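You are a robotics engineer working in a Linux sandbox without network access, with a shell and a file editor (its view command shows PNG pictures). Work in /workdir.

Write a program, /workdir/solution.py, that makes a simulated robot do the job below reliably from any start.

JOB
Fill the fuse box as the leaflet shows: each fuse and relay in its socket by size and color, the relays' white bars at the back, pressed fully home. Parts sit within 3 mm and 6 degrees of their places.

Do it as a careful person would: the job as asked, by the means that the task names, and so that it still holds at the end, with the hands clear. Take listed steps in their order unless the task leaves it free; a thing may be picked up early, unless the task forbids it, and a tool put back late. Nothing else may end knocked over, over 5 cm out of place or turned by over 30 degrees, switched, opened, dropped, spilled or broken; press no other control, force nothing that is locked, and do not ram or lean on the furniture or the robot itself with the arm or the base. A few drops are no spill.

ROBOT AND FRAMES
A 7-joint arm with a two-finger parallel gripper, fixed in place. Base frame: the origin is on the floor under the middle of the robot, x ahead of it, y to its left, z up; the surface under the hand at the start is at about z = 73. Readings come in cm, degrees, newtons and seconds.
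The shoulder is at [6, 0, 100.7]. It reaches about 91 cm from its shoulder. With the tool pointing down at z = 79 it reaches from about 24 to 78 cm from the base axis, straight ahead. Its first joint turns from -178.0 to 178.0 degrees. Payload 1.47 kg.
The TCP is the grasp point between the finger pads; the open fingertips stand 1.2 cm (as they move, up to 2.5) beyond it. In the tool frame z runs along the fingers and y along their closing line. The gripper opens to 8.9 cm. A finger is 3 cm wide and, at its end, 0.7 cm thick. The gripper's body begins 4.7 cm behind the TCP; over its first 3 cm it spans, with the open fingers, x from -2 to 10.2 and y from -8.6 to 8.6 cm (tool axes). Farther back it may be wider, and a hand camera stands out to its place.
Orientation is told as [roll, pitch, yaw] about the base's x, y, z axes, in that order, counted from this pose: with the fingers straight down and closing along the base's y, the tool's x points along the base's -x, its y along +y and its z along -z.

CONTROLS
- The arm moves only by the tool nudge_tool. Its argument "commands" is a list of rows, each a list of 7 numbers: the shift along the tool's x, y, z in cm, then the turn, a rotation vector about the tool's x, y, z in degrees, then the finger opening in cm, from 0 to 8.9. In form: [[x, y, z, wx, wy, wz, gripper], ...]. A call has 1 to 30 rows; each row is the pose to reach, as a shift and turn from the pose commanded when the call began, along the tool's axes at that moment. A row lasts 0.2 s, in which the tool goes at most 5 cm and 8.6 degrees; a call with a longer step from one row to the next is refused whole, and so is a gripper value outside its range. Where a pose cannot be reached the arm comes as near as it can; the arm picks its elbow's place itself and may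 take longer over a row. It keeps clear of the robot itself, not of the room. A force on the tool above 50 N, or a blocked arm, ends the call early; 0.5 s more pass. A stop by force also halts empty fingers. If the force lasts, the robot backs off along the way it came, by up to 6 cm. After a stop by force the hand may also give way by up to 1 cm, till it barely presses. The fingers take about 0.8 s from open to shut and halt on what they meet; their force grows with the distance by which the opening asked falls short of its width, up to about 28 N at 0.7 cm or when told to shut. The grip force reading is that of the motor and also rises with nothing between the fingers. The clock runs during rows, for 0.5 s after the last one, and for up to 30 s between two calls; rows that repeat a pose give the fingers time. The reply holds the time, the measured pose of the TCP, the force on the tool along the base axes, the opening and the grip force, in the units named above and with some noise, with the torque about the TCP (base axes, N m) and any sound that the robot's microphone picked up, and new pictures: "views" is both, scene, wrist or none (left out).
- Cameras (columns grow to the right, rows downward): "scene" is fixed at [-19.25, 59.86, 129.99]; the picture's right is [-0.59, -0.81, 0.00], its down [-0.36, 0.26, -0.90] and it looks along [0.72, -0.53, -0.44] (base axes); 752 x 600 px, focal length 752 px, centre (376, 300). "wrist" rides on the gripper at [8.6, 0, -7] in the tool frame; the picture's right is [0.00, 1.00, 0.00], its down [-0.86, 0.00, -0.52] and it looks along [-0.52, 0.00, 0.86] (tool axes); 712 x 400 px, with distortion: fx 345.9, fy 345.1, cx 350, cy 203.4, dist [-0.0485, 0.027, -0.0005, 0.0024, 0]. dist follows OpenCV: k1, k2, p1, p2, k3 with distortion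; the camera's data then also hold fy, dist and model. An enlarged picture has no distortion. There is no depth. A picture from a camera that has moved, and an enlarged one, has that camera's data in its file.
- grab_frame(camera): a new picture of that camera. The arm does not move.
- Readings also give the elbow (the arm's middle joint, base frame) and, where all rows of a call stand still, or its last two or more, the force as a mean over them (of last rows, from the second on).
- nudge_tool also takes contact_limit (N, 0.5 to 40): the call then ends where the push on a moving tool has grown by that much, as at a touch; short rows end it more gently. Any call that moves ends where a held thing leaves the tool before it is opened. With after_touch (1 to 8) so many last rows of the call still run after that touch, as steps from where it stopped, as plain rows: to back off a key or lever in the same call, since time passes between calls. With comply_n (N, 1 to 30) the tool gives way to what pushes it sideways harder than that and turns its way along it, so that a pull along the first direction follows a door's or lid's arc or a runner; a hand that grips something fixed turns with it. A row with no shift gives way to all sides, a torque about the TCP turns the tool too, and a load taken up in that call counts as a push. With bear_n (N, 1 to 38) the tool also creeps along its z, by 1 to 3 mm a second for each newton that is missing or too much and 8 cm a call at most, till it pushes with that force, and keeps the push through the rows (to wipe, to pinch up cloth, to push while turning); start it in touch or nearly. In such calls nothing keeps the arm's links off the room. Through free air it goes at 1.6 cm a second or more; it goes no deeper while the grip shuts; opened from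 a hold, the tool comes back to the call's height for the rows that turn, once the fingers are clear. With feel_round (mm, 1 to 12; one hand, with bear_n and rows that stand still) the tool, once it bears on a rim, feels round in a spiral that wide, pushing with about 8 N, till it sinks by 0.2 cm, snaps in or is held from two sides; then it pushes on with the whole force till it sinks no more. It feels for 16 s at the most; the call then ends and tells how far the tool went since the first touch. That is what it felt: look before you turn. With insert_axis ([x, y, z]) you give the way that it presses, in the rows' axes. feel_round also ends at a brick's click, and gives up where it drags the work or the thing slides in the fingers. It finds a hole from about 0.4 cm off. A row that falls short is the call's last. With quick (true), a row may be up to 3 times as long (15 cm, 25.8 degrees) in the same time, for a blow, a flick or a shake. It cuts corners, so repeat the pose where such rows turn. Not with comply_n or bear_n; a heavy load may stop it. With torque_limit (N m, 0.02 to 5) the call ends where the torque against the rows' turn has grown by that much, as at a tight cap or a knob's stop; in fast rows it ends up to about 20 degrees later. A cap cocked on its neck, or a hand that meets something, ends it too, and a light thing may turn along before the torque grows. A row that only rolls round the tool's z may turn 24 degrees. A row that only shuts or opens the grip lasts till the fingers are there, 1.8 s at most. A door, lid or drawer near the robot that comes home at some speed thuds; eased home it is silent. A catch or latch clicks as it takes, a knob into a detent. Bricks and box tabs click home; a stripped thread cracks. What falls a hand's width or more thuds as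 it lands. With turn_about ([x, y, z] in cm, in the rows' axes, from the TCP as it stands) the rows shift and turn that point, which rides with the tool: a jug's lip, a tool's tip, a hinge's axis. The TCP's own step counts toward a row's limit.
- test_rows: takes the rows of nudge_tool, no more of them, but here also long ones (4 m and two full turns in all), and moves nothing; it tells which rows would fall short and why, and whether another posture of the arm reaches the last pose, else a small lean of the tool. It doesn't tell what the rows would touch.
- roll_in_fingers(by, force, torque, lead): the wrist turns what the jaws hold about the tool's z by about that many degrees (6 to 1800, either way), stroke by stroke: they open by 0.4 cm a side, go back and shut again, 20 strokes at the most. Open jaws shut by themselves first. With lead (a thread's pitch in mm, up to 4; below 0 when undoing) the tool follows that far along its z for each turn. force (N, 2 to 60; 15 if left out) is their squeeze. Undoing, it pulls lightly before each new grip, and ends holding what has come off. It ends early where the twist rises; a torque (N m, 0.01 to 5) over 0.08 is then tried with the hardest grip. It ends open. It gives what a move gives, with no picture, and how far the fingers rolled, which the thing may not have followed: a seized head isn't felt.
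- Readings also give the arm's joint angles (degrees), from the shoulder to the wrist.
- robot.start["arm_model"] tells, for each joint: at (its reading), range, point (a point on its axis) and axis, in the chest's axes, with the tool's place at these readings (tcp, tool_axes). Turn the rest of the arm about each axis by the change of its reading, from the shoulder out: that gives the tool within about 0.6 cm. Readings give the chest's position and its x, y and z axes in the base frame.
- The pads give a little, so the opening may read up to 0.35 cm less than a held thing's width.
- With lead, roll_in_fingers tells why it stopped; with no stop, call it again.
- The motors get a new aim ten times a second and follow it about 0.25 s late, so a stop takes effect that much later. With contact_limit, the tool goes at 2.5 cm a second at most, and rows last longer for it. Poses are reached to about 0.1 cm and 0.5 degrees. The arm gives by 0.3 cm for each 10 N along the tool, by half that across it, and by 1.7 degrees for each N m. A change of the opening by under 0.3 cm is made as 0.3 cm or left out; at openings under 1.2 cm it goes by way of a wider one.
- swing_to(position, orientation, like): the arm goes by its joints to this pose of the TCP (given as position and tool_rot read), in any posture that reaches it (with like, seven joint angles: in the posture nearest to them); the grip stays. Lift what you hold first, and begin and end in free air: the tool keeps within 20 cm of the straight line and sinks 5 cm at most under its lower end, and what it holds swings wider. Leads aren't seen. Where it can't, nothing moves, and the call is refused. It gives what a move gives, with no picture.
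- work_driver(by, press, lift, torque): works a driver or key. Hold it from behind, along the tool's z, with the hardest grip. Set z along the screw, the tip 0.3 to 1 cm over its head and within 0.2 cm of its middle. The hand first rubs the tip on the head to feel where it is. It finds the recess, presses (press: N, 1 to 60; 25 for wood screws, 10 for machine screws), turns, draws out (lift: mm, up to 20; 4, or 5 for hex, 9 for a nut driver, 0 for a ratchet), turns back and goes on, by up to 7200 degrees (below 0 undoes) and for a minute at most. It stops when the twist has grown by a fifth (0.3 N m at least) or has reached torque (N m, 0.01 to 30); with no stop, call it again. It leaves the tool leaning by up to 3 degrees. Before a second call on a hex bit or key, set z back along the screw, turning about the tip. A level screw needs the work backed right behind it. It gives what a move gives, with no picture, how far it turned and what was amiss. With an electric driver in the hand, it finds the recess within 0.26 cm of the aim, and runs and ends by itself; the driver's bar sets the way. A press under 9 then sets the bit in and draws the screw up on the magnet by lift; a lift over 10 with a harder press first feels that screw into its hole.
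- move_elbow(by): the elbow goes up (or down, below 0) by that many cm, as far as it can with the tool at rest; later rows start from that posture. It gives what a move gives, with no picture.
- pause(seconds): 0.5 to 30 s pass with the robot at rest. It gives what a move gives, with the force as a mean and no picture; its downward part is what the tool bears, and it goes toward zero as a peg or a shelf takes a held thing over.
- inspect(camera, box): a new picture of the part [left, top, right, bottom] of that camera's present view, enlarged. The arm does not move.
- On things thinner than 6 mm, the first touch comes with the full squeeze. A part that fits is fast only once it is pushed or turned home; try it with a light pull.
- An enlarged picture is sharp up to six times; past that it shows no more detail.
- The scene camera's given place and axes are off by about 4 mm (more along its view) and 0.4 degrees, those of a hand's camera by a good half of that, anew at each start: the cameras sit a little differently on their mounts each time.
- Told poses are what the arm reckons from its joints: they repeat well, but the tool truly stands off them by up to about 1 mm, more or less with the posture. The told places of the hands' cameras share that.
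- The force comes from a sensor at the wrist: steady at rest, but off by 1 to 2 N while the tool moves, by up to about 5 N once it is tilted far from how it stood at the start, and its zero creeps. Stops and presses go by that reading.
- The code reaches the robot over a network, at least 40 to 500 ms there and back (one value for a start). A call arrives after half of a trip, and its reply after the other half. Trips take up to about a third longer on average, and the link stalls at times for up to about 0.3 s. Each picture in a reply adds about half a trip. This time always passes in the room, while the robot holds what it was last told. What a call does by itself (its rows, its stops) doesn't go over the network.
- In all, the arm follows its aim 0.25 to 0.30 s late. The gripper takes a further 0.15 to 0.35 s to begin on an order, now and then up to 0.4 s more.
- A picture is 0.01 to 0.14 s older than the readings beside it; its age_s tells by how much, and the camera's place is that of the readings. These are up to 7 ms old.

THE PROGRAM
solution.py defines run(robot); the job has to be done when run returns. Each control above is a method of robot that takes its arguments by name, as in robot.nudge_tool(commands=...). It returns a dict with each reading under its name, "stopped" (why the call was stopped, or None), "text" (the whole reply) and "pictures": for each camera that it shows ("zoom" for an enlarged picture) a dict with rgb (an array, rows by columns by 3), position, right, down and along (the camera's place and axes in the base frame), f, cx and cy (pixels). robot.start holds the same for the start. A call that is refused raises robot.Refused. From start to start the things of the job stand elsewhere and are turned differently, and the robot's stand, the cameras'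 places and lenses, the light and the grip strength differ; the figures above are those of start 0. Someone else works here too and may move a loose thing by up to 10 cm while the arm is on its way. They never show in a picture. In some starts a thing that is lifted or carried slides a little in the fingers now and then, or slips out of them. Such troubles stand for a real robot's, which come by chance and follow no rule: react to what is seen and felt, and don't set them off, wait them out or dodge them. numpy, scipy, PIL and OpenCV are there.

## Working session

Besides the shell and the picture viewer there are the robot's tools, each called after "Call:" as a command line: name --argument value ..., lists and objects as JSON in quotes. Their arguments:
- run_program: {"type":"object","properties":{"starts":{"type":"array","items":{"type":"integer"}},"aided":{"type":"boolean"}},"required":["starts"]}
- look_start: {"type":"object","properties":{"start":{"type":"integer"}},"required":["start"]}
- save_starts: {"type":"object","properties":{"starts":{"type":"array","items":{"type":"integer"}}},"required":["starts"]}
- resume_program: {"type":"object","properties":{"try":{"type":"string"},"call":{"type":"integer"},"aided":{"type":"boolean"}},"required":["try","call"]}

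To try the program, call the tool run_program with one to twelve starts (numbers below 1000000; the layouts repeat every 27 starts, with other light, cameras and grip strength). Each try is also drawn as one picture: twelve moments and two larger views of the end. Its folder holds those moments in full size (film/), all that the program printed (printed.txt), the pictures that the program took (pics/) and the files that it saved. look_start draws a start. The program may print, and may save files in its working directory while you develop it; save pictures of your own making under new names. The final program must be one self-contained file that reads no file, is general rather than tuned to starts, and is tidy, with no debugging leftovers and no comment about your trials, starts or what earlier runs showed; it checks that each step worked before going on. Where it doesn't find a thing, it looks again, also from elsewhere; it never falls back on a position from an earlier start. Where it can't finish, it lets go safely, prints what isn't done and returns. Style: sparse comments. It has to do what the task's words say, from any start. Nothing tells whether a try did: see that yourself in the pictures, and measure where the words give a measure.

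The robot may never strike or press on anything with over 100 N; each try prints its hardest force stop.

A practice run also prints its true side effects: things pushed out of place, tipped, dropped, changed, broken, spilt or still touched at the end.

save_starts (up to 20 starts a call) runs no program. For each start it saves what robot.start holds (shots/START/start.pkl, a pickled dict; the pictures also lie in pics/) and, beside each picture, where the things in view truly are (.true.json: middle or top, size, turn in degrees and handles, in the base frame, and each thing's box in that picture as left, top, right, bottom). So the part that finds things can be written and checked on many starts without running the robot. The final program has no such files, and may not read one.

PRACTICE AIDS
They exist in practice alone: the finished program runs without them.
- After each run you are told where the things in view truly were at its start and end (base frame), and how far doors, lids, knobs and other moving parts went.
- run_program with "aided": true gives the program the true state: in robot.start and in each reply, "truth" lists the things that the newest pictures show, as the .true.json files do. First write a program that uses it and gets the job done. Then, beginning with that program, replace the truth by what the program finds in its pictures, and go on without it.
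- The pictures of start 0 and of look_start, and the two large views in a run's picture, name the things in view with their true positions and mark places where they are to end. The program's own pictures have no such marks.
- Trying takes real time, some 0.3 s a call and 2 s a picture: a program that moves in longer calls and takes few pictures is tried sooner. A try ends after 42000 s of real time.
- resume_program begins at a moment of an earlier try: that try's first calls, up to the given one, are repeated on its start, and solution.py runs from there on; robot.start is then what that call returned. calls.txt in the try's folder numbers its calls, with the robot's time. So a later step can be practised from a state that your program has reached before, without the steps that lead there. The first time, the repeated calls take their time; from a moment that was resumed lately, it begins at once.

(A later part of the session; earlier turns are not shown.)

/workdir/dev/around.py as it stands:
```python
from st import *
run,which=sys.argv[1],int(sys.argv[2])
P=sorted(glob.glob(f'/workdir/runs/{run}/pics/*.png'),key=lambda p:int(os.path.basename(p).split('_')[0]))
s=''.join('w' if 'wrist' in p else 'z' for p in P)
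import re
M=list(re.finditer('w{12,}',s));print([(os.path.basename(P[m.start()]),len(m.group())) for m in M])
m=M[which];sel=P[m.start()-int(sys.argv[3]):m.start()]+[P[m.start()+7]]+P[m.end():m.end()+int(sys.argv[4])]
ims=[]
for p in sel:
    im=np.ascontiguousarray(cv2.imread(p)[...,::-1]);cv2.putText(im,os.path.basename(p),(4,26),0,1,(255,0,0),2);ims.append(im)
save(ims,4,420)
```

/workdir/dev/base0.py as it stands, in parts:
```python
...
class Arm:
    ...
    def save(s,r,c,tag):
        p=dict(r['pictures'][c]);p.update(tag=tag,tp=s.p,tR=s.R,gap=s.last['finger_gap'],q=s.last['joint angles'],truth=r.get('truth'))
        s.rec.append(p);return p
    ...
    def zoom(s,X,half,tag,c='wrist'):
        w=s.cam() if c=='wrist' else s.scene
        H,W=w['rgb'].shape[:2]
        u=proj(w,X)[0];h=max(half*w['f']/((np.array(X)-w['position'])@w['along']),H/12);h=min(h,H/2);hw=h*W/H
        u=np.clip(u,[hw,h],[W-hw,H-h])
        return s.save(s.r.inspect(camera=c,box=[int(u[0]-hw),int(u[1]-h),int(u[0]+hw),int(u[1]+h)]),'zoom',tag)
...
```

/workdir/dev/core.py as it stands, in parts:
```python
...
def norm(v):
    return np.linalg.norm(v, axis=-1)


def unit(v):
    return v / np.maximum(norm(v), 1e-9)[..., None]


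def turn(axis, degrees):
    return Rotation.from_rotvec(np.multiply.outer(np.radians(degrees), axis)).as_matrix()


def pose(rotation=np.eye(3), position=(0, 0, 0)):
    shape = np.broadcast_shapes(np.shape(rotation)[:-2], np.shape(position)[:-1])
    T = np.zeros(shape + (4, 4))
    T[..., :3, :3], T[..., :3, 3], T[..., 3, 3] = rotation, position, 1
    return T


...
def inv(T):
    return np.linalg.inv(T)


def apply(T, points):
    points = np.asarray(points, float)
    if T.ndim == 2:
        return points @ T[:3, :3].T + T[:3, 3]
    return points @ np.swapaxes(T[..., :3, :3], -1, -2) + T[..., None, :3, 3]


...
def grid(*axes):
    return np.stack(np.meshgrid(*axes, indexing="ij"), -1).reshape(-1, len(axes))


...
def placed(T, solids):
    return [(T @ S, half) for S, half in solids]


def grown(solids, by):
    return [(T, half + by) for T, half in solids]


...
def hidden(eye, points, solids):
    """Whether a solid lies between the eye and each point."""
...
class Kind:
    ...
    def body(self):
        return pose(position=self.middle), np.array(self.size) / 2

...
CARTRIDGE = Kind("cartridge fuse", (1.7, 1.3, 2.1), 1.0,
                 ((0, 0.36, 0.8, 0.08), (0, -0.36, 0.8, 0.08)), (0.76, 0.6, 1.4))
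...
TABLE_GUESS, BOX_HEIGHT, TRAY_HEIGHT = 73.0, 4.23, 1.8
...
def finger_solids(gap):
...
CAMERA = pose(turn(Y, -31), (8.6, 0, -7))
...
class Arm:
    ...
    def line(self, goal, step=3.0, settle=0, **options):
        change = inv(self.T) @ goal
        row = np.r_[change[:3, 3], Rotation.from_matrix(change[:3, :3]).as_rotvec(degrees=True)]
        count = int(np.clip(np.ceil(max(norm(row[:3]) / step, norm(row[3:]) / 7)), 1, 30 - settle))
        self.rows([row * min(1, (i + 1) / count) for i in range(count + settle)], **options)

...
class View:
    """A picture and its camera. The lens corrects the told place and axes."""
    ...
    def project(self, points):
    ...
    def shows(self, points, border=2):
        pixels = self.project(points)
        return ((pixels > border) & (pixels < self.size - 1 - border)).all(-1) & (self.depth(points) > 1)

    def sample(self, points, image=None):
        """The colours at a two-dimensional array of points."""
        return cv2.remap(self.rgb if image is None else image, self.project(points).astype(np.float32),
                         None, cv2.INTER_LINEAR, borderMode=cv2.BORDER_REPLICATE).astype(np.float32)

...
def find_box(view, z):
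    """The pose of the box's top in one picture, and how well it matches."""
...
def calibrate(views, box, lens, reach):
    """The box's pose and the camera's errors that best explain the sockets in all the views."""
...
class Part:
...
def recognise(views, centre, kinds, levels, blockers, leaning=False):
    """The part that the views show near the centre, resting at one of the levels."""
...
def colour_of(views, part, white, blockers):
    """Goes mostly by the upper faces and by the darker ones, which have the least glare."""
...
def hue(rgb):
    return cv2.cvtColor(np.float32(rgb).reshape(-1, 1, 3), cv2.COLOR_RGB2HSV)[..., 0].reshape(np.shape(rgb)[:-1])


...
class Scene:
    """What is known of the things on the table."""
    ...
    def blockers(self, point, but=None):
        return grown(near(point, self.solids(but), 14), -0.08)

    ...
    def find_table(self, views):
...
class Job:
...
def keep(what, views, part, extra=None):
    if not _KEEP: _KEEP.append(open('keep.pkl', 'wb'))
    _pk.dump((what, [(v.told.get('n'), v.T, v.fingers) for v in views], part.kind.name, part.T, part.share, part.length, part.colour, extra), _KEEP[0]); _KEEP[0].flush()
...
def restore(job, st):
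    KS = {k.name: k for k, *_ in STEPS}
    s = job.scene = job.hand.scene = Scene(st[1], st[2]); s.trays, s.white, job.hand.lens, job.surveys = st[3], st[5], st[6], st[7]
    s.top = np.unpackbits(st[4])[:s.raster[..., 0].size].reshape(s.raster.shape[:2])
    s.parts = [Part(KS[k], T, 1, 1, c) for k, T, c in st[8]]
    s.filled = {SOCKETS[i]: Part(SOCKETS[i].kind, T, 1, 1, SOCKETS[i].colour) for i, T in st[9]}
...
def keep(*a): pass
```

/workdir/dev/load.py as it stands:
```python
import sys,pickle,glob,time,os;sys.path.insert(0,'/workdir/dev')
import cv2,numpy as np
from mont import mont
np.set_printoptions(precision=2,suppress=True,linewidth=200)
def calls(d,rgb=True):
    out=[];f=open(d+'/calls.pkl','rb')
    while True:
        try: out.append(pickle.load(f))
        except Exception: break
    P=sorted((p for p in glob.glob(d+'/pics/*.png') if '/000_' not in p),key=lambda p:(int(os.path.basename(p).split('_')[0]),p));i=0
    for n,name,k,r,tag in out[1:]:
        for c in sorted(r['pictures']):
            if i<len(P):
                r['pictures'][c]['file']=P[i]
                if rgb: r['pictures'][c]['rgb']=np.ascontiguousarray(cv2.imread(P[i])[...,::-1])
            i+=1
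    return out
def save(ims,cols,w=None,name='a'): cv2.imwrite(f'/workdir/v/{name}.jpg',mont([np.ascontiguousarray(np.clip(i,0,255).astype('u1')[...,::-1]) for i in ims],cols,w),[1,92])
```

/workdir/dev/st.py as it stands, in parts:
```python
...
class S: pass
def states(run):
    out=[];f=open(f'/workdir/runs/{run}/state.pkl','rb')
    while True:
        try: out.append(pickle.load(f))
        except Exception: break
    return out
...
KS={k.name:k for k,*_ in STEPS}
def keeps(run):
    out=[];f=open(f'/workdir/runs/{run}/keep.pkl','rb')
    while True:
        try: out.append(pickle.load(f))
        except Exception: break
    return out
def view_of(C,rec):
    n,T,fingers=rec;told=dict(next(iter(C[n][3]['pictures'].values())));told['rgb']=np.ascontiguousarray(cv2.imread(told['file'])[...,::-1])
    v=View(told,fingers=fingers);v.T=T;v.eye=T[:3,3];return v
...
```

```bash
cd /workdir/dev; cat > cset.py <<'E'
from st import *
def faces(views, part, white, blockers):
    out=[]
    for (i,view), axis, side in itertools.product(enumerate(views), np.eye(3), (-1, 1)):
        local = grid(*[[side] if a else np.linspace(-0.75, 0.75, 5) for a in axis])
        points = apply(part.T, part.kind.middle + part.kind.body[1] * local[(np.abs(local) == 0.75).any(1)])
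        points = points[view.shows(points) & ~hidden(view.eye, points, blockers + view.fingers)]
        normal = part.T[:3, :3] @ axis * side
        if len(points) > 5 and unit(view.eye - part.middle) @ normal > 0.25:
            out.append(np.r_[np.median(view.sample(points[None])[0], 0) / white,normal[2],unit(view.eye - part.middle) @ normal,i])
    return np.array(out)
if __name__=='__main__':
  D=[]
  for d in sorted(glob.glob('/workdir/runs/*')):
    run=os.path.basename(d)
    if not os.path.exists(d+'/keep.pkl') or int(run[:3])<25 or len(os.listdir(d+'/pics'))<400: continue
    C=calls(d,False);ST=states(run);cur=None
    for what,recs,kind,T,share,length,colour,extra in keeps(run):
        n=recs[0][0]
        if n is None or n>ST[-1][0]: continue
        st=[s for s in ST if s[0]>=n][0] if what=='seen' else [s for s in ST if s[0]<=n][-1]
        J=Job.__new__(Job);J.hand=S();restore(J,st);part=Part(KS[kind],T,share,length,colour)
        if what=='seen' and (share<0.58 or part.evidence<7 or not colour): continue
        if what=='hover':
            c=[p for p in J.scene.parts if norm(p.middle-part.middle)<0.5]
            if c: cur=c[0].colour
            elif D and D[-1]['what']=='seen': cur=D[-1]['colour']
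            else: cur=None
        if what!='seen' and (share<0.45 or length<2): continue
        J.scene.parts=[p for p in J.scene.parts if norm(p.middle-part.middle)>1];J.scene.filled={k:p for k,p in J.scene.filled.items() if norm(p.middle-part.middle)>1.5}
        try: V=[view_of(C,r) for r in recs]
        except KeyError: continue
        D.append(dict(run=run,n=[r[0] for r in recs],what=what,kind=kind,colour=colour or cur,T=T,share=share,white=J.scene.white,F=faces(V,part,J.scene.white,J.scene.blockers(part.middle))))
  pickle.dump(D,open('cset.pkl','wb'));print(len(D))
E
time python cset.py
```

```text
5203
real	3m55.116s
user	6m53.085s
sys	0m34.549s
```

```bash
cd /workdir/dev; cat > cset2.py <<'E'
from cset import *
import json
d='/workdir/runs/037_start224'
def V(p,lens=np.zeros(6)):
    t=json.load(open(p[:-3]+'json'));t['rgb']=np.ascontiguousarray(cv2.imread(p)[...,::-1])
    v=View(t,lens);v.fingers=grown(placed(v.T@inv(CAMERA@pose(turn(Z,90))),finger_solids(0)),0.15);return v
P=sorted(glob.glob(d+'/pics/*_wrist.png'),key=lambda p:int(os.path.basename(p).split('_')[0]))
W=[V(p) for p in P[:24]]
box=max((find_box(w,77.23) for w in W[1:5]),key=lambda s:s[0])[1]
cal=[w for w in W if norm(w.eye-box[:3,3])<28.5][:6];lens=np.zeros(6)
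for reach in (0.8,0.3): box,lens=calibrate(cal,box,lens,reach)
sc=Scene(box,box@pose(position=(22,0,-BOX_HEIGHT)));sc.find_table([V(p,lens) for p in P[12:24]]);print(sc.white)
Zs=sorted(glob.glob(d+'/pics/*_zoom.png'),key=lambda p:int(os.path.basename(p).split('_')[0]))
pt=np.array([58.5,34.3,75.3])
vs=[(p,V(p,lens)) for p in Zs if 135<int(os.path.basename(p).split('_')[0])<175]
vs=[(p,v) for p,v in vs if norm(v.project(pt)-v.size/2)<140];print([os.path.basename(p) for p,v in vs]);vs=[v for p,v in vs]
part=recognise(vs,pt,[CARTRIDGE],[(74.8,True)],[]);print(part.middle,part.share,colour_of(vs,part,sc.white,[]))
F=faces(vs,part,sc.white,[]);print(np.c_[F,hue(F[:,:3]),np.exp(3*F[:,3]-5.5*F[:,:3].min(1))])
D=pickle.load(open('cset.pkl','rb'));D.append(dict(run='037_start224',n=[145],what='seen',kind='cartridge fuse',colour='pink',T=part.T,share=part.share,white=sc.white,F=F));pickle.dump(D,open('cset2.pkl','wb'))
E
python cset2.py; cat > cplot.py <<'E'
from st import *
D=pickle.load(open('cset2.pkl','rb'))
import collections
G=collections.defaultdict(list)
for r in D:
    F=r['F']
    if not len(F): continue
    s=np.average(F[:,:3],0,np.exp(3*F[:,3]-5.5*F[:,:3].min(1)))
    G[r['what'],r['kind'],r['colour']].append([(hue(s)+60)%360-60,1-s.min()/s.max(),np.ptp(s),F[:,:3].mean(1).min(),(1-F[:,:3].min(1)/F[:,:3].max(1)).max()])
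for k,v in sorted(G.items(),key=str):
    if k[0]!='seen': continue
    v=np.array(v);print(*k[1:],len(v),'hue',np.percentile(v[:,0],[0,2,50,98,100]).round(),'sat',np.percentile(v[:,1],[0,2,50,98,100]),'ptp',np.percentile(v[:,2],[0,2,50,98,100]),'dark',np.percentile(v[:,3],[0,2,50,98,100]),'maxsat',np.percentile(v[:,4],[0,2,50,98,100]))
E
python cplot.py
```

```text
[169.57 165.62 162.11]
['145_zoom.png', '155_zoom.png']
[58.31 34.5  75.87] 0.8544099651761246 red
[[  0.98   0.63   0.72  -0.     0.36   0.   344.21   0.03]
 [  1.05   0.68   0.8    0.     0.6    0.   341.47   0.02]
 [  1.45   1.37   1.46   1.     0.71   0.   292.19   0.01]
 [  0.96   0.65   0.71  -0.     0.42   1.   347.71   0.03]
 [  1.04   0.69   0.79  -0.     0.35   1.   342.03   0.02]
 [  1.43   1.31   1.42   1.     0.84   1.   304.29   0.01]]
cartridge fuse green 181 hue [131. 133. 136. 139. 140.] sat [0.38 0.42 0.57 0.65 0.66] ptp [0.32 0.39 0.52 0.6  0.64] dark [0.24 0.31 0.45 0.54 0.57] maxsat [0.52 0.54 0.62 0.71 0.71]
cartridge fuse pink 147 hue [-44. -40. -36. -28. -19.] sat [0.21 0.23 0.28 0.32 0.33] ptp [0.25 0.27 0.33 0.37 0.39] dark [0.44 0.56 0.77 0.89 0.92] maxsat [0.29 0.3  0.33 0.39 0.46]
cartridge fuse red 68 hue [-19. -12.   0.   2.   2.] sat [0.25 0.32 0.64 0.71 0.74] ptp [0.28 0.34 0.68 0.81 0.83] dark [0.38 0.39 0.47 0.69 0.79] maxsat [0.34 0.44 0.69 0.78 0.8 ]
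cartridge fuse yellow 72 hue [49. 50. 53. 55. 55.] sat [0.52 0.55 0.78 0.88 0.89] ptp [0.54 0.57 0.85 0.98 1.01] dark [0.23 0.29 0.6  0.73 0.75] maxsat [0.73 0.74 0.85 0.95 0.95]
large relay black 134 hue [-24.  -4. 229. 275. 296.] sat [0.01 0.02 0.06 0.13 0.3 ] ptp [0.   0.01 0.02 0.04 0.16] dark [0.08 0.12 0.25 0.37 0.43] maxsat [0.05 0.05 0.12 0.48 0.7 ]
large relay grey 123 hue [ -5.  96. 211. 227. 241.] sat [0.   0.02 0.06 0.11 0.12] ptp [0.   0.02 0.06 0.12 0.12] dark [0.5  0.53 0.7  0.84 0.95] maxsat [0.01 0.05 0.1  0.16 0.18]
maxi fuse blue 94 hue [214. 215. 216. 219. 220.] sat [0.47 0.49 0.62 0.7  0.71] ptp [0.52 0.54 0.73 0.82 0.86] dark [0.41 0.43 0.59 0.68 0.7 ] maxsat [0.59 0.6  0.67 0.75 0.77]
maxi fuse green 57 hue [132. 132. 136. 138. 138.] sat [0.37 0.39 0.56 0.62 0.63] ptp [0.34 0.35 0.5  0.59 0.62] dark [0.32 0.35 0.46 0.58 0.6 ] maxsat [0.53 0.54 0.61 0.67 0.68]
maxi fuse orange 126 hue [23. 24. 28. 30. 31.] sat [0.45 0.51 0.7  0.76 0.77] ptp [0.51 0.6  0.81 0.91 0.98] dark [0.41 0.43 0.59 0.68 0.72] maxsat [0.63 0.68 0.78 0.83 0.84]
maxi fuse yellow 161 hue [41. 48. 53. 55. 56.] sat [0.43 0.49 0.77 0.87 0.91] ptp [0.35 0.48 0.87 1.04 1.07] dark [0.36 0.38 0.62 0.76 0.79] maxsat [0.49 0.68 0.86 0.93 0.95]
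small relay black 204 hue [-55. -18. 229. 275. 297.] sat [0.01 0.01 0.06 0.12 0.13] ptp [0.   0.01 0.02 0.04 0.05] dark [0.08 0.19 0.26 0.35 0.36] maxsat [0.04 0.05 0.1  0.44 0.5 ]
small relay blue 203 hue [214. 215. 216. 219. 220.] sat [0.44 0.47 0.66 0.71 0.73] ptp [0.46 0.53 0.75 0.86 0.91] dark [0.41 0.43 0.56 0.65 0.68] maxsat [0.62 0.63 0.7  0.75 0.78]
```

```bash
cd /workdir/dev; cat > cplot2.py <<'E'
from st import *
D=pickle.load(open('cset2.pkl','rb'))
COL=dict(pink=(255,0,255),red=(220,0,0),green=(0,160,0),yellow=(200,180,0),orange=(255,110,0),blue=(0,60,255),black=(0,0,0),grey=(0,170,200))
def plot(pts,xr,yr,title):
    im=np.full((400,520,3),255,'u1')
    f=lambda x,y:(int(30+480*(x-xr[0])/(xr[1]-xr[0])),int(380-370*(y-yr[0])/(yr[1]-yr[0])))
    for x in np.linspace(*xr,6): cv2.line(im,f(x,yr[0]),f(x,yr[1]),(220,)*3);cv2.putText(im,'%.3g'%x,(f(x,0)[0]-14,396),0,0.4,(0,0,0))
    for y in np.linspace(*yr,6): cv2.line(im,f(xr[0],y),f(xr[1],y),(220,)*3);cv2.putText(im,'%.3g'%y,(0,f(0,y)[1]+4),0,0.4,(0,0,0))
    for x,y,c in pts: cv2.circle(im,f(x,y),1,COL[c],-1)
    cv2.putText(im,title,(40,22),0,0.5,(0,0,0));return im
def pts(kinds,fn): return [(*fn(f),r['colour']) for r in D if r['kind'] in kinds and r['colour'] and r['what']=='seen' for f in r['F']]
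H=lambda f:(hue(f[:3])+100)%360-100
SAT=lambda f:1-f[:3].min()/f[:3].max()
save([plot(pts(['cartridge fuse'],lambda f:(H(f),SAT(f))),(-100,200),(0,1),'cart hue/sat'),
plot(pts(['cartridge fuse'],lambda f:(f[:3].max(),f[:3].min())),(0,1.75),(0,1.75),'cart max/min'),
plot(pts(['maxi fuse'],lambda f:(H(f),SAT(f))),(0,100),(0,1),'maxi hue/sat'),
plot(pts(['large relay'],lambda f:(f[4]+1*(f[3]>0.7),f[:3].mean())),(0,2),(0,1.75),'large facing(+1 top)/mean'),
plot(pts(['large relay'],lambda f:(f[2]-f[0],f[:3].mean())),(-0.25,0.25),(0,1.75),'large b-r/mean'),
plot(pts(['small relay'],lambda f:(f[2]-f[0],f[:3].mean())),(-0.25,1),(0,1.75),'small b-r/mean')],3)
for r in D:
    F=r['F']
    if r['what']!='seen' or not len(F): continue
    s=np.average(F[:,:3],0,np.exp(3*F[:,3]-5.5*F[:,:3].min(1)))
    if r['colour']=='red' and SAT(s)<0.45 or r['colour']=='yellow' and hue(s)<48 or r['colour']=='grey' and F[:,:3].mean(1).min()<0.55 or r['colour']=='black' and F[:,:3].mean(1).min()>0.38:
        print(r['run'],r['n'],r['kind'],r['colour'],r['T'][:3,3],round(r['share'],2),s,hue(s).round(),F[:,:3].mean(1))
E
python cplot2.py
```

```text
025_start37 [632, 635, 638] cartridge fuse red [ 44.25 -12.49  73.65] 0.9 [1.   0.55 0.55] 0.0 [0.6  0.81 0.58 0.47 1.05 1.01 0.43]
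028_start114 [221, 224, 227] large relay grey [52.59  8.51 78.64] 0.59 [0.54 0.56 0.61] 221.0 [0.64 0.61 0.62 0.64 0.5  0.51]
028_start114 [314, 317, 321] maxi fuse yellow [76.88 10.2  74.  ] 0.72 [0.82 0.71 0.47] 41.0 [0.95 0.99 1.01 0.98 1.   0.64]
028_start114 [426, 429, 432] large relay black [52.43 12.46 74.45] 0.81 [0.41 0.43 0.45] 207.0 [0.43]
028_start114 [515, 521, 524] large relay grey [52.72  7.85 78.4 ] 0.65 [0.54 0.57 0.6 ] 213.0 [0.64 0.61 0.52 0.51 0.59 0.63]
028_start114 [589, 595, 598] maxi fuse yellow [50.29 -2.34 74.18] 0.82 [0.72 0.63 0.25] 48.0 [0.59 0.56 0.43 0.45 0.52 0.53]
028_start114 [967, 970, 973] maxi fuse yellow [50.34  9.54 74.19] 0.84 [0.65 0.56 0.22] 48.0 [0.48 0.48 0.46 0.5  0.37 0.41]
028_start114 [1078, 1081, 1087] large relay grey [52.59  1.43 78.66] 0.64 [0.54 0.56 0.6 ] 220.0 [0.67 0.62 0.7  0.52 0.52]
028_start114 [1265, 1268, 1271] large relay black [70.7  -3.31 74.23] 0.6 [0.44 0.44 0.46] 230.0 [0.55 0.4  0.47 0.43 0.62 0.57]
031_start170 [129, 138] cartridge fuse red [58.36 34.47 74.81] 0.91 [1.13 0.84 0.93] 342.0 [0.82 0.86 1.29 0.79 0.8  1.39]
031_start170 [610, 613, 617] large relay black [52.4  10.7  74.57] 0.68 [0.53 0.49 0.37] 44.0 [0.42 0.61 0.49 0.84 0.79]
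031_start180 [2662, 2665, 2669] cartridge fuse red [46.48  2.14 73.65] 0.96 [0.98 0.54 0.55] 359.0 [0.73 1.19 0.61 0.49 1.02 0.55 0.75 0.42]
034_start170 [129, 138] cartridge fuse red [58.34 34.43 74.83] 0.91 [1.11 0.84 0.92] 341.0 [0.81 0.86 1.27 0.75 0.8  1.37]
```

View /workdir/v/a.jpg

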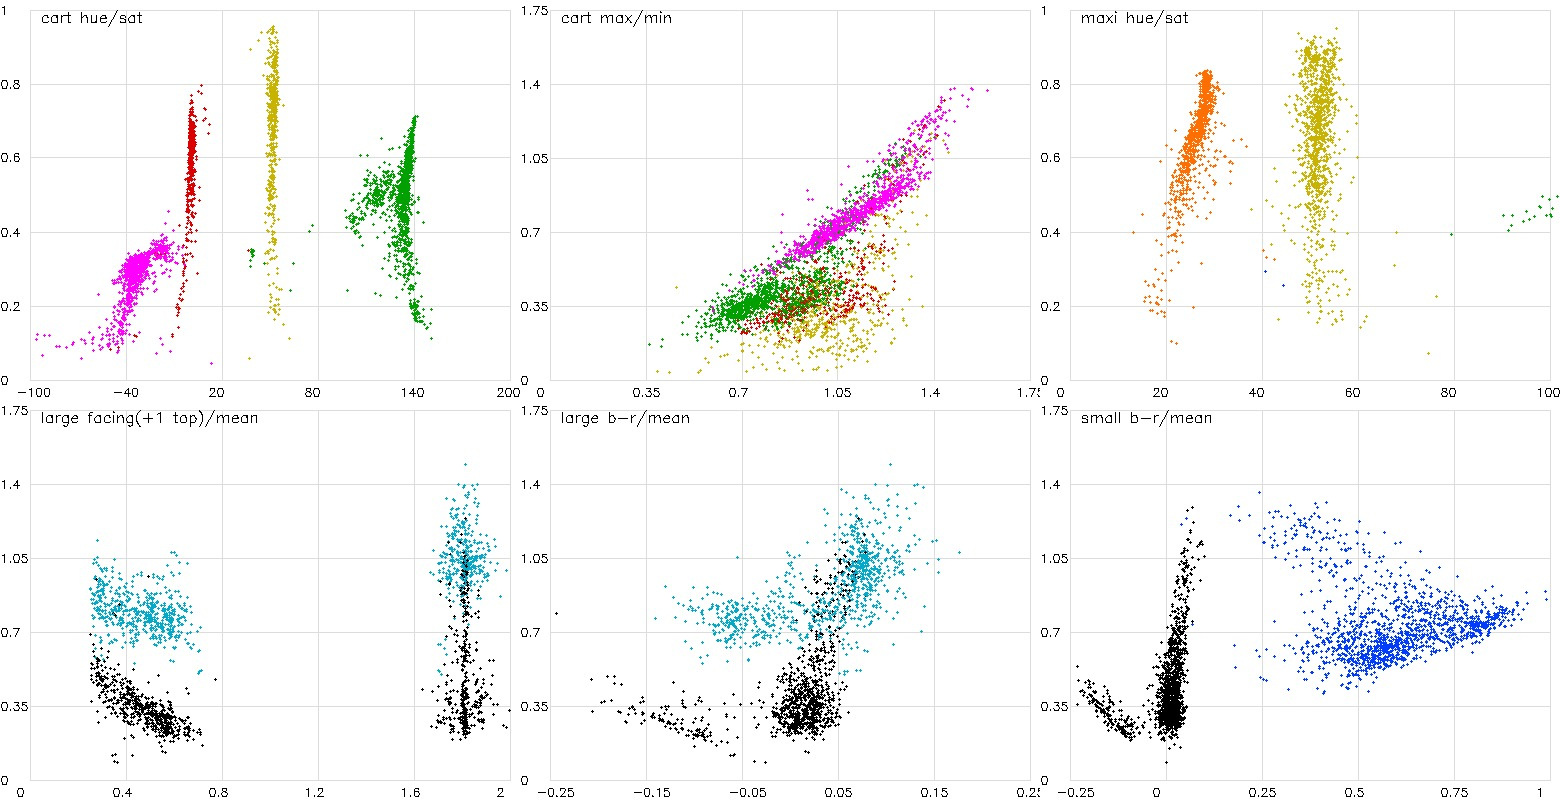

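```bash
cd /workdir/dev; cat > cplot3.py <<'E'
from st import *
import collections
D=pickle.load(open('cset2.pkl','rb'))
for r in D:
    if r['run'].endswith('start170') and r['n']==[129,138]: r['colour']='pink'
D=[r for r in D if len(r['F']) and r['colour'] and r['share']>0.74]
def subsets(k):
    for r in D:
        if k in('hover','held'):
            if r['what']==k: yield r,r['F']
        elif r['what']=='seen':
            for c in itertools.combinations(np.unique(r['F'][:,5]),k): yield r,r['F'][np.isin(r['F'][:,5],c)]
H=lambda f:(hue(f[:3])+100)%360-100
SAT=lambda f:1-f[:3].min()/f[:3].max()
avg=lambda F,a=3,b=5.5:np.average(F[:,:3],0,np.exp(a*F[:,3]-b*F[:,:3].min(1)))
def test(name,kind,cols,fn):
    print(name)
    for k in (3,2,1,'hover','held'):
        v=[np.array([fn(F) for r,F in subsets(k) if r['kind']==kind and r['colour']==c]) for c in cols]
        print('   ',k,*[f'{c} {len(x)} {np.percentile(x,[0,1,50,99,100])}' for c,x in zip(cols,v)])
if __name__=='__main__':
  test('hue','cartridge fuse',('pink','red'),lambda F:H(avg(F)))
  test('hue+40sat','cartridge fuse',('pink','red'),lambda F:H(avg(F))+40*SAT(avg(F)))
  test('hue','maxi fuse',('orange','yellow'),lambda F:H(avg(F)))
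  test('hue','maxi fuse',('yellow','green'),lambda F:H(avg(F)))
  test('hue','cartridge fuse',('yellow','green'),lambda F:H(avg(F)))
  test('dark','large relay',('black','grey'),lambda F:F[:,:3].mean(1).min())
  test('dark fresnel','large relay',('black','grey'),lambda F:(F[:,:3].mean(1)-0.6*(1-F[:,4])**5).min())
  test('ptp','large relay',('black','grey'),lambda F:np.ptp(avg(F)))
  test('ptp','small relay',('black','blue'),lambda F:np.ptp(avg(F)))
  test('ptp','cartridge fuse',('pink','red'),lambda F:np.ptp(avg(F)))
E
python cplot3.py
```

```text
hue
    3 pink 143 [-43.75 -41.45 -36.12 -28.01 -27.48] red 55 [-0.94 -0.89  0.25  2.18  2.32]
    2 pink 435 [-48.55 -43.01 -36.   -21.23 -18.06] red 176 [-1.15 -1.14  0.22  2.45  8.34]
    1 pink 441 [-56.42 -44.76 -35.95 -17.65 -12.98] red 187 [-2.57 -1.9   0.04  5.14  9.02]
    hover pink 124 [-41.66 -40.7  -35.9  -29.17 -28.94] red 61 [-3.17 -2.29  0.33  1.92  1.98]
    held pink 221 [-80.36 -47.83 -34.2   -9.57  -1.83] red 109 [-4.61 -4.14  0.88  4.39  4.76]
hue+40sat
    3 pink 143 [-33.41 -32.28 -24.77 -16.49 -14.87] red 55 [17.09 17.37 25.95 30.   30.16]
    2 pink 435 [-39.72 -33.14 -24.72 -10.98  -7.75] red 176 [15.79 16.27 25.81 30.81 35.63]
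    1 pink 441 [-47.12 -35.87 -24.65  -6.74  -2.62] red 187 [14.05 14.77 24.81 32.22 36.29]
    hover pink 124 [-33.12 -32.86 -23.57 -18.   -15.4 ] red 61 [15.81 16.14 29.07 31.84 32.08]
    held pink 221 [-74.95 -36.84 -21.19   8.03  14.86] red 109 [10.02 10.95 27.57 33.64 34.43]
hue
    3 orange 112 [23.3  23.82 27.61 30.48 30.62] yellow 131 [47.7  48.01 53.01 55.65 56.01]
    2 orange 350 [20.97 23.26 27.45 30.77 31.26] yellow 422 [43.55 47.78 52.94 55.75 58.88]
    1 orange 364 [19.8  22.5  27.05 30.94 31.88] yellow 451 [ 42.89  48.57  52.6   57.29 223.46]
    hover orange 110 [23.77 24.13 27.72 30.88 31.7 ] yellow 144 [50.31 50.68 53.25 55.02 55.15]
    held orange 214 [15.9  17.43 24.74 29.99 32.37] yellow 236 [46.02 47.58 51.32 55.28 57.8 ]
hue
    3 yellow 131 [47.7  48.01 53.01 55.65 56.01] green 56 [131.96 132.04 135.98 137.88 137.93]
    2 yellow 422 [43.55 47.78 52.94 55.75 58.88] green 169 [127.43 128.92 135.74 138.54 139.26]
    1 yellow 451 [ 42.89  48.57  52.6   57.29 223.46] green 170 [112.36 122.87 135.3  139.47 140.08]
    hover yellow 144 [50.31 50.68 53.25 55.02 55.15] green 52 [130.84 131.59 137.54 140.01 140.03]
    held yellow 236 [46.02 47.58 51.32 55.28 57.8 ] green 103 [123.82 128.47 137.32 142.47 144.49]
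hue
    3 yellow 71 [48.61 49.37 53.1  54.69 54.86] green 168 [131.4  132.34 136.38 139.4  139.52]
    2 yellow 214 [47.74 48.22 52.91 54.76 54.9 ] green 511 [107.18 124.21 136.24 139.88 140.21]
    1 yellow 215 [47.5  47.91 52.7  54.86 55.2 ] green 518 [ 70.38 116.28 135.79 140.42 140.63]
    hover yellow 62 [49.93 50.09 52.74 54.69 54.86] green 141 [132.98 133.8  137.31 141.03 148.62]
    held yellow 115 [46.75 46.88 51.74 53.9  54.16] green 238 [109.52 117.3  132.87 140.39 145.47]
dark
    3 black 125 [0.08 0.09 0.24 0.34 0.36] grey 113 [0.55 0.56 0.7  0.82 0.86]
    2 black 379 [0.08 0.11 0.25 0.36 0.4 ] grey 342 [0.55 0.56 0.73 0.86 0.92]
    1 black 384 [0.08 0.12 0.28 0.43 0.46] grey 345 [0.55 0.58 0.77 0.98 1.08]
    hover black 115 [0.14 0.14 0.26 0.36 0.37] grey 100 [0.59 0.65 0.77 0.98 1.04]
    held black 216 [0.1  0.12 0.23 0.31 0.31] grey 205 [0.51 0.54 0.73 0.93 0.97]
dark fresnel
    3 black 125 [0.02 0.03 0.23 0.32 0.32] grey 113 [0.46 0.48 0.68 0.79 0.8 ]
    2 black 379 [0.02 0.04 0.24 0.34 0.36] grey 342 [0.46 0.48 0.69 0.82 0.9 ]
    1 black 384 [0.02 0.08 0.27 0.4  0.43] grey 345 [0.46 0.51 0.73 0.96 1.07]
    hover black 115 [0.12 0.14 0.26 0.34 0.37] grey 100 [0.58 0.64 0.75 0.94 1.03]
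    held black 216 [0.03 0.07 0.22 0.31 0.31] grey 205 [0.38 0.54 0.72 0.93 0.97]
ptp
    3 black 125 [0.   0.01 0.02 0.05 0.05] grey 113 [0.01 0.02 0.06 0.12 0.12]
    2 black 379 [0.   0.01 0.02 0.05 0.11] grey 342 [0.   0.01 0.06 0.12 0.13]
    1 black 384 [0.   0.01 0.03 0.1  0.12] grey 345 [0.   0.   0.06 0.12 0.13]
    hover black 115 [0.   0.   0.02 0.09 0.1 ] grey 100 [0.01 0.01 0.06 0.11 0.14]
    held black 216 [0.   0.   0.02 0.05 0.05] grey 205 [0.01 0.02 0.06 0.1  0.1 ]
ptp
    3 black 195 [0.   0.01 0.02 0.05 0.05] blue 196 [0.46 0.51 0.75 0.86 0.91]
    2 black 594 [0.   0.   0.02 0.06 0.14] blue 595 [0.39 0.45 0.74 0.87 0.95]
    1 black 603 [0.   0.   0.02 0.1  0.17] blue 602 [0.38 0.4  0.7  0.91 0.97]
    hover black 158 [0.   0.01 0.02 0.05 0.07] blue 174 [0.39 0.42 0.72 0.86 0.88]
    held black 248 [0.   0.   0.02 0.05 0.28] blue 267 [0.25 0.28 0.52 0.77 0.82]
ptp
    3 pink 143 [0.25 0.25 0.33 0.38 0.39] red 55 [0.44 0.44 0.69 0.82 0.83]
    2 pink 435 [0.22 0.24 0.33 0.39 0.41] red 176 [0.4  0.42 0.68 0.84 0.89]
    1 pink 441 [0.2  0.21 0.33 0.4  0.42] red 187 [0.33 0.38 0.66 0.86 0.92]
    hover pink 124 [0.18 0.22 0.35 0.4  0.44] red 61 [0.39 0.4  0.69 0.8  0.82]
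    held pink 221 [0.1  0.12 0.2  0.37 0.39] red 109 [0.19 0.2  0.38 0.7  0.76]
```

```bash
cd /workdir; awk '{$1="";$2="";$3="";print}' runs/037_start219/calls.txt | sort | uniq -c; cd dev; cat fs.py; python fs.py 035 | cut -c1-230 | head -30; python around.py 037_start226 3 18 1
```

```text
     74    grab_frame
    192    inspect
    556    nudge_tool
    256    pause
    459    swing_to
from st import *
import re
for d in sorted(glob.glob(f'/workdir/runs/{sys.argv[1]}*')):
    C=calls(d,False)
    for n,name,k,r,tag in C:
        s=r.get('stopped') or ''
        m=re.search(r'limit at (\d+) N',s)
        if m or 'block' in s: print(os.path.basename(d),n,name,{a:b for a,b in k.items() if a not in('commands','like','orientation','insert_axis')},r['position'],m and m.group(1),'' if m else s[:80])
035_start117 496 nudge_tool {'bear_n': 30, 'comply_n': 3} [65.82, -12.93, 82.25] 50 
035_start117 679 nudge_tool {'bear_n': 38, 'comply_n': 3} [61.49, -7.65, 82.24] 57 
035_start117 752 nudge_tool {'bear_n': 30, 'comply_n': 3} [61.43, -12.83, 82.24] 50 
035_start117 1289 nudge_tool {'bear_n': 30, 'comply_n': 3} [53.55, -13.55, 81.81] 50 
035_start189 290 nudge_tool {'bear_n': 30, 'comply_n': 3} [65.85, 7.87, 82.27] 50 
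035_start189 516 nudge_tool {'bear_n': 38, 'comply_n': 3} [61.51, 7.8, 82.25] 53 
035_start189 553 nudge_tool {'bear_n': 30, 'comply_n': 3} [61.54, 2.43, 82.25] 50 
035_start189 1180 nudge_tool {'bear_n': 30, 'comply_n': 3} [53.59, 5.17, 81.85] 50 
035_start191 590 nudge_tool {'bear_n': 30, 'comply_n': 3} [61.55, 2.64, 82.21] 50 
035_start191 1452 nudge_tool {'bear_n': 22, 'comply_n': 3} [53.63, -1.67, 81.82] 50 
035_start195 498 nudge_tool {'bear_n': 30, 'comply_n': 3} [65.85, -2.82, 82.29] 50 
035_start195 678 nudge_tool {'bear_n': 30, 'comply_n': 3} [61.59, 2.42, 82.26] 50 
035_start195 936 nudge_tool {'bear_n': 22, 'comply_n': 3} [57.68, 3.33, 81.75] 50 
035_start195 1009 nudge_tool {'bear_n': 30, 'comply_n': 3} [57.71, 0.04, 81.75] 50 
035_start199 366 nudge_tool {'bear_n': 30, 'comply_n': 3} [70.87, -7.62, 82.25] 50 
035_start199 558 nudge_tool {'bear_n': 30, 'comply_n': 3} [66.42, -2.31, 82.24] 50 
035_start199 626 nudge_tool {'bear_n': 30, 'comply_n': 3} [66.4, -7.72, 82.24] 50 
035_start199 669 nudge_tool {'bear_n': 38, 'comply_n': 3} [66.37, -12.84, 82.26] 50 
035_start199 1366 nudge_tool {'bear_n': 30, 'comply_n': 3} [62.75, -13.55, 81.72] 50 
035_start199 1405 nudge_tool {'bear_n': 30, 'comply_n': 3} [58.53, 3.59, 81.82] 50 
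035_start204 566 nudge_tool {'bear_n': 30, 'comply_n': 3} [61.49, -7.6, 82.24] 50 
035_start204 718 nudge_tool {'bear_n': 30, 'comply_n': 3} [57.69, 0.14, 81.77] 50 
[('000_wrist.png', 24), ('596_wrist.png', 14), ('1142_wrist.png', 14), ('1361_wrist.png', 14), ('1598_wrist.png', 14)]
```

View /workdir/v/a.jpg

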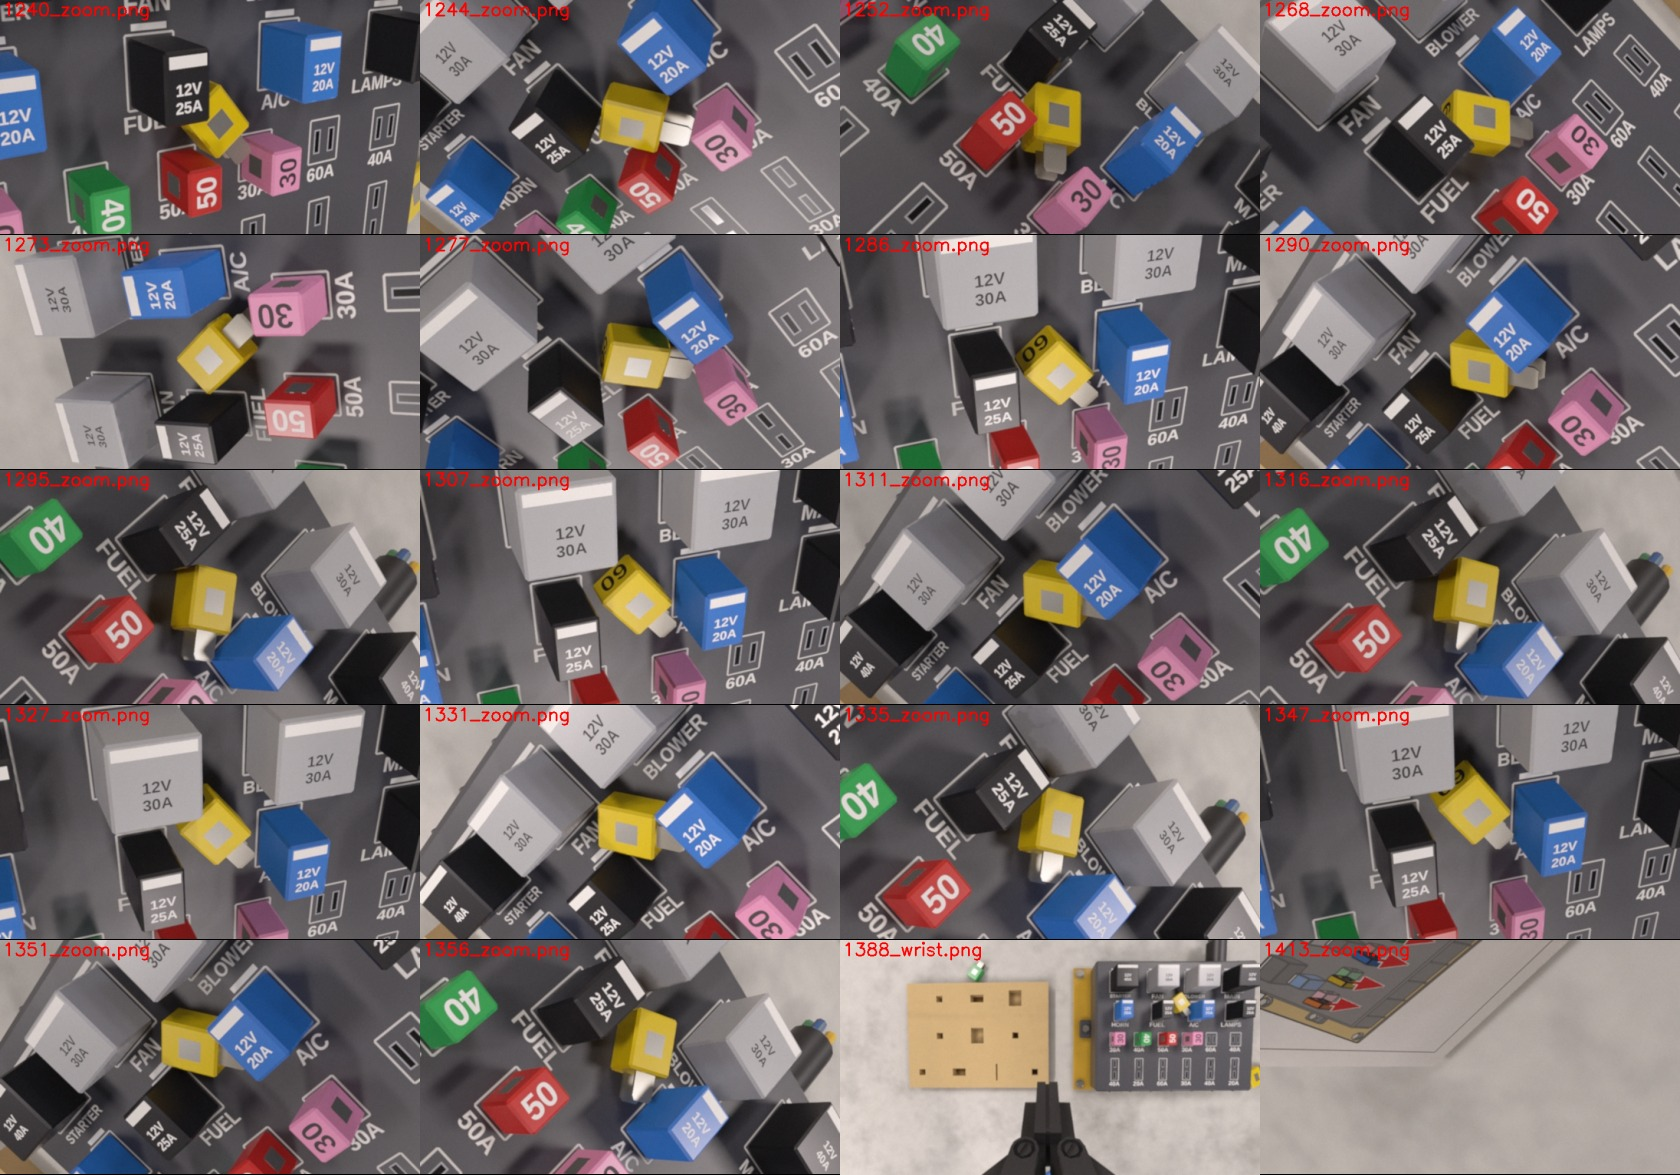

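```bash
cd /workdir; cat src/g_plan.py
```

```text
# ---------------------------------------------------------------- choosing a grasp

RELEASE = 0.55  # how far the fingers open to let go
STROKE = 20  # how far the hand tilts to lever a part out


@dataclass
class Plan:
    """A way to take a part and bring it to a goal."""
    cost: float
    part: Part
    goal: np.ndarray
    grasp: np.ndarray  # the tool's pose in the part's frame
    axis: int
    width: float
    opening: float
    skew: float


@lru_cache(maxsize=None)
def grasps(kind, axis):
    """The grasps that close along one of a part's axes: their width, poses and weakness."""
    closing, half = np.eye(3)[axis], kind.body[1] - 0.1
    width, middle = kind.size[axis] + kind.pin * closing[2], kind.gripped_at(axis)
    face = grid(*[[0] if c else np.linspace(-0.95, 0.95, 20) for c in closing]) * half
    offsets = grid(np.arange(-2.1, 2.2, 0.3), [0], np.arange(-0.9, 2.0, 0.07))
    base, poses, weakness = np.c_[np.roll(closing, -1), closing, np.roll(closing, 1)], [], []
    for angle, flip in itertools.product(range(0, 360, 5), (0, 180)):
        R = turn(closing, angle) @ base @ turn(Z, flip)
        x, _, z = (face @ R).T
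        pad = (np.abs(x - offsets[:, :1]) < 1.5) & (z < offsets[:, 2:])
        share, area = pad.mean(1), pad.mean(1) * 4 * half.prod() / half[axis]
        aside = norm((pad @ face)[:, :2]) / np.maximum(pad.sum(1), 1)
        firm = share > 0.6 if axis == 2 else area > 0.35
        on_blades = closing[2] * (12 - 10 * pad[:, norm(face) < 0.28].mean(1))
        poses.append(pose(R, middle + (offsets[firm] - Z * fingertip(width)) @ R.T))
        weakness.append((2 / np.sqrt(area + 1e-6) + aside + 0.1 * np.abs(offsets[:, 0]) + on_blades)[firm])
    return width, np.concatenate(poses), np.concatenate(weakness)


def hand_solids(width, opening):
    return finger_solids(opening) + finger_solids(width)[:2] + PALM


def lean(T):
    """The tool's angle from pointing straight down."""
    return np.degrees(np.arccos(np.clip(-T[..., 2, 2], -1, 1)))


def way_up(T):
    """The steepest direction in which the fingers slide along what is between them."""
    return unit(Z - T[..., :3, 1] * T[..., 2:3, 1])


def crowding(poses, solids, obstacles, steepest):
    """A cost for the hand's nearness to things, infinite where it would touch them."""
    costs, upright = np.full(len(poses), np.inf), lean(poses) < steepest
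    if upright.any():
        gaps = clearance(poses[upright], solids, near(poses[0, :3, 3], obstacles, 30), 0.6)
        costs[upright] = np.where(gaps > 0.12, 0.15 / np.maximum(gaps, 0.12), np.inf)
    return costs


def plan_transfer(chain, part, goals, obstacles, failed, skews=(0,), margin=0):
    """The best grasp that suits both the part as it lies and one of the goals, or None.
    It shuns the tool's failed poses, and keeps a margin from the things round the part.
    A skewed grasp meets the part askew by so many degrees and turns it as the fingers shut."""
    plans, kind, around = [], part.kind, obstacles[:1] + grown(obstacles[1:], margin)
    for axis, skew in itertools.product(np.flatnonzero(np.abs(part.T[2, :3]) < 0.7), skews):
        width, G, weakness = grasps(kind, axis)
        R = turn(part.T[2, :3], skew)
        across = (corners(kind.solids) - kind.middle) @ R[:, axis]
        centred = kind.middle + R[:, axis] * (across.max() + across.min()) / 2
        G = pose(R, centred - R @ kind.gripped_at(axis)) @ G
        openings = np.ptp(across) + np.array([1.2, 0.6])
        taking = np.array([crowding(part.T @ G, hand_solids(width, o), around, 72) for o in openings])
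        taking += [[0], [0.5]] + weakness + lean(part.T @ G) / 60 + bool(skew) * (2 + abs(skew) / 10)
        usable = np.isfinite(taking.min(0))
        G, openings, taking = G[usable], openings[taking.argmin(0)[usable]], taking.min(0)[usable]
        for goal in goals:
            if abs(goal[2, axis]) < 0.1 and (not skew or goal[2, :3] @ part.T[2, :3] > 0.8):
                tools = goal @ G
                costs = taking + crowding(tools, hand_solids(width, width + RELEASE), obstacles, 62) + lean(tools) / 25
                order = np.argsort(costs)[:np.isfinite(costs).sum()]
                firsts = np.unique(G[order, :3, :3].reshape(-1, 9), axis=0, return_index=True)[1]
                plans += [Plan(costs[i], part, goal, G[i], axis, width, openings[i], skew) for i in order[firsts]]
    if not plans:
        return None
    tools = np.array([(part.T @ plan.grasp, plan.goal @ plan.grasp) for plan in plans])
    strain = chain.strain(np.array([tools, shifted(tools, way_up(tools) * [[4], [6]])])).max(0).sum(1)
    for T in failed:
        alike = (angle_between(tools, T) < 20) + 0.6 * (angle_between(tools, T @ pose(turn(Z, 180))) < 20)
        strain += (alike * (norm(tools[..., :3, 3] - T[:3, 3]) < 3)) @ (4, 0.5)
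    for rise, cost in ((1, np.inf), (2, np.inf), (4, np.inf), (10, 2)):
        raised = shifted(tools[:, 0], rise * way_up(tools[:, 0]))
        for opening in {plan.opening for plan in plans}:
            these = np.flatnonzero([plan.opening == opening for plan in plans])
            strain[these[clearance(raised[these], hand_solids(opening, opening), around) < 0.1]] += cost
    for plan, extra in zip(plans, strain):
        plan.cost += extra
    best = min(plans, key=lambda plan: plan.cost)
    return best if np.isfinite(best.cost) else None


def plan_drag(chain, part, obstacles):
    """A pose for the shut fingertips on a hemmed-in part, and the slide that gives it most room."""
    heights = corners(part.solids)[:, 2]
    walls = [s for s in near(part.middle, obstacles, 15) if corners([s])[:, 2].max() > heights.min() + 0.3]
    lengths = np.arange(1, 7, 0.5)
    slides = (turn(Z, np.arange(0, 360, 15)) @ X)[:, None] * lengths[:, None]
    gaps = clearance(shifted(part.T, slides.reshape(-1, 3)), part.kind.solids, walls, 2.5).reshape(-1, len(lengths))
    merit = gaps + 6 * np.minimum(np.minimum.accumulate(gaps, 1), 0) - 0.15 * lengths
    merit -= 0.3 * np.maximum(norm((part.middle + slides)[..., :2]) - 82, 0)
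    top = np.r_[part.middle[:2], corners(part.solids[:1])[:, 2].max()]
    tools = np.array([pose(turn(Z, yaw) @ turn(Y, 180 + tilt), top) @ pose(position=(aside, 0, -fingertip(0)))
                      for yaw in range(0, 360, 15) for tilt, aside in ((0, 0), (0, -1), (0, 1), (25, 1.5), (55, 1.5))])
    strain = chain.strain(np.array([tools, shifted(tools, 4 * way_up(tools))])).max(0)
    strain += 0.5 * norm((tools[:, :3, 3] - top)[:, :2]) + lean(tools) / 15
    for slide in slides.reshape(-1, 3)[np.argsort(-merit.ravel())[:60]]:
        costs = strain + sum(crowding(shifted(tools, by), hand_solids(0, 0), obstacles, 90)
                             for by in np.linspace(0, slide, 5))
        if np.isfinite(costs.min()):
            return tools[costs.argmin()], slide
    raise Trouble("the fingers find no room at the part")


def plan_pry(chain, part, tray, obstacles, failed):
    """An upright grasp with the fingertips on the tray, its width, and the side to tilt it to."""
    options, middle = [], apply(tray[0], Z * tray[1][2])
    foot = flat_pose(*part.middle[:2], middle[2] + 0.05, yaw_of(part.T))
    for yaw, side in itertools.product((90, 270, 0, 180), (-1, 1)):
        across = yaw % 180 == 0
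        width = part.kind.size[across]
        tips = foot @ pose(turn(Z, yaw) @ turn(Y, 180) @ turn(X, (0, side * STROKE)), np.outer((0, 0.8), Z))
        tools = tips @ pose(position=-Z * fingertip(width))
        cost = crowding(shifted(tools, 0.3 * Z), hand_solids(width, width + 0.6), obstacles, 90) + chain.strain(tools)
        tried = sum(abs(T[:3, 1] @ tools[0, :3, 1]) > 0.9 and lean(T) < 5 for T in failed)
        inward = side * tools[0, :3, 1] @ (middle - part.middle)
        options.append((cost.sum() + 4 * across + 6 * tried - 0.3 * inward, tools[0], width, side))
    cost, *best = min(options, key=lambda option: option[0])
    if not np.isfinite(cost):
        raise Trouble("the fingers find no room at the part")
    return best
```

```bash
cd /workdir/dev; cat > sel.py <<'E'
from st import *
run=sys.argv[1];a,b=map(int,sys.argv[2].split('-'));step=int(sys.argv[3]) if len(sys.argv)>3 else 1
num=lambda p:int(os.path.basename(p).split('_')[0])
P=[p for p in sorted(glob.glob(f'/workdir/runs/{run}/pics/*zoom.png'),key=num) if a<=num(p)<=b][::step]
ims=[]
for p in P[:30]:
    im=np.ascontiguousarray(cv2.imread(p)[...,::-1]);cv2.putText(im,str(num(p)),(4,36),0,1.4,(255,0,0),3);ims.append(im)
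print(len(P));save(ims,5,320)
E
python sel.py 037_start226 1420-1800 2; cat chaos.py | head -70
```

```text
23
# ---- dev: injected drops over the box, forced drags
import sys as _sys
_held_pose, _lay_ready = Job.held_pose, Job.lay_ready
_CH = {'drops': {}, 'drags': 0}
def _rng(job):
    if 'rng' not in _CH:
        _CH['rng'] = r = np.random.default_rng(int(abs(job.hand.lens).sum() * 1e6))
        _CH['plan'] = {SOCKETS[i] for i in (r.choice([2, 3]), r.choice([5, 7]), r.integers(8, 14), r.integers(14, 20))}
    return _CH['rng']
def _hp(self):
    f = _sys._getframe(1); r = _rng(self); hand = self.hand
    if f.f_code.co_name == 'insert' and f.f_locals['socket'] in _CH['plan']:
        _CH['plan'].remove(f.f_locals['socket'])
        for _ in range(30):
            T = pose(Rotation.from_rotvec(r.normal(0, 12, 3), degrees=True).as_matrix() @ hand.T[:3, :3], hand.position + r.normal(0, 2, 3) * (1, 1, 0.3))
            if clearance(T[None], hand.solids(), self.scene.obstacles())[0] > .8 and r.random() < .7: hand.line(T); break
        log('CHAOS drop', hand.robot.n, hand.position)
        hand.grip(hand.gap + 1.5); hand.shift(3 * way_up(hand.T)); hand.grip(0); hand.rest(); hand.check_hold()
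    return _held_pose(self)
def _lr(self, part, socket):
    if _CH['drags'] < 2 and _rng(self).random() < .35:
        _CH['drags'] += 1; log('CHAOS drag')
        return self.drag(part)
    return _lay_ready(self, part, socket)
Job.held_pose, Job.lay_ready = _hp, _lr
```

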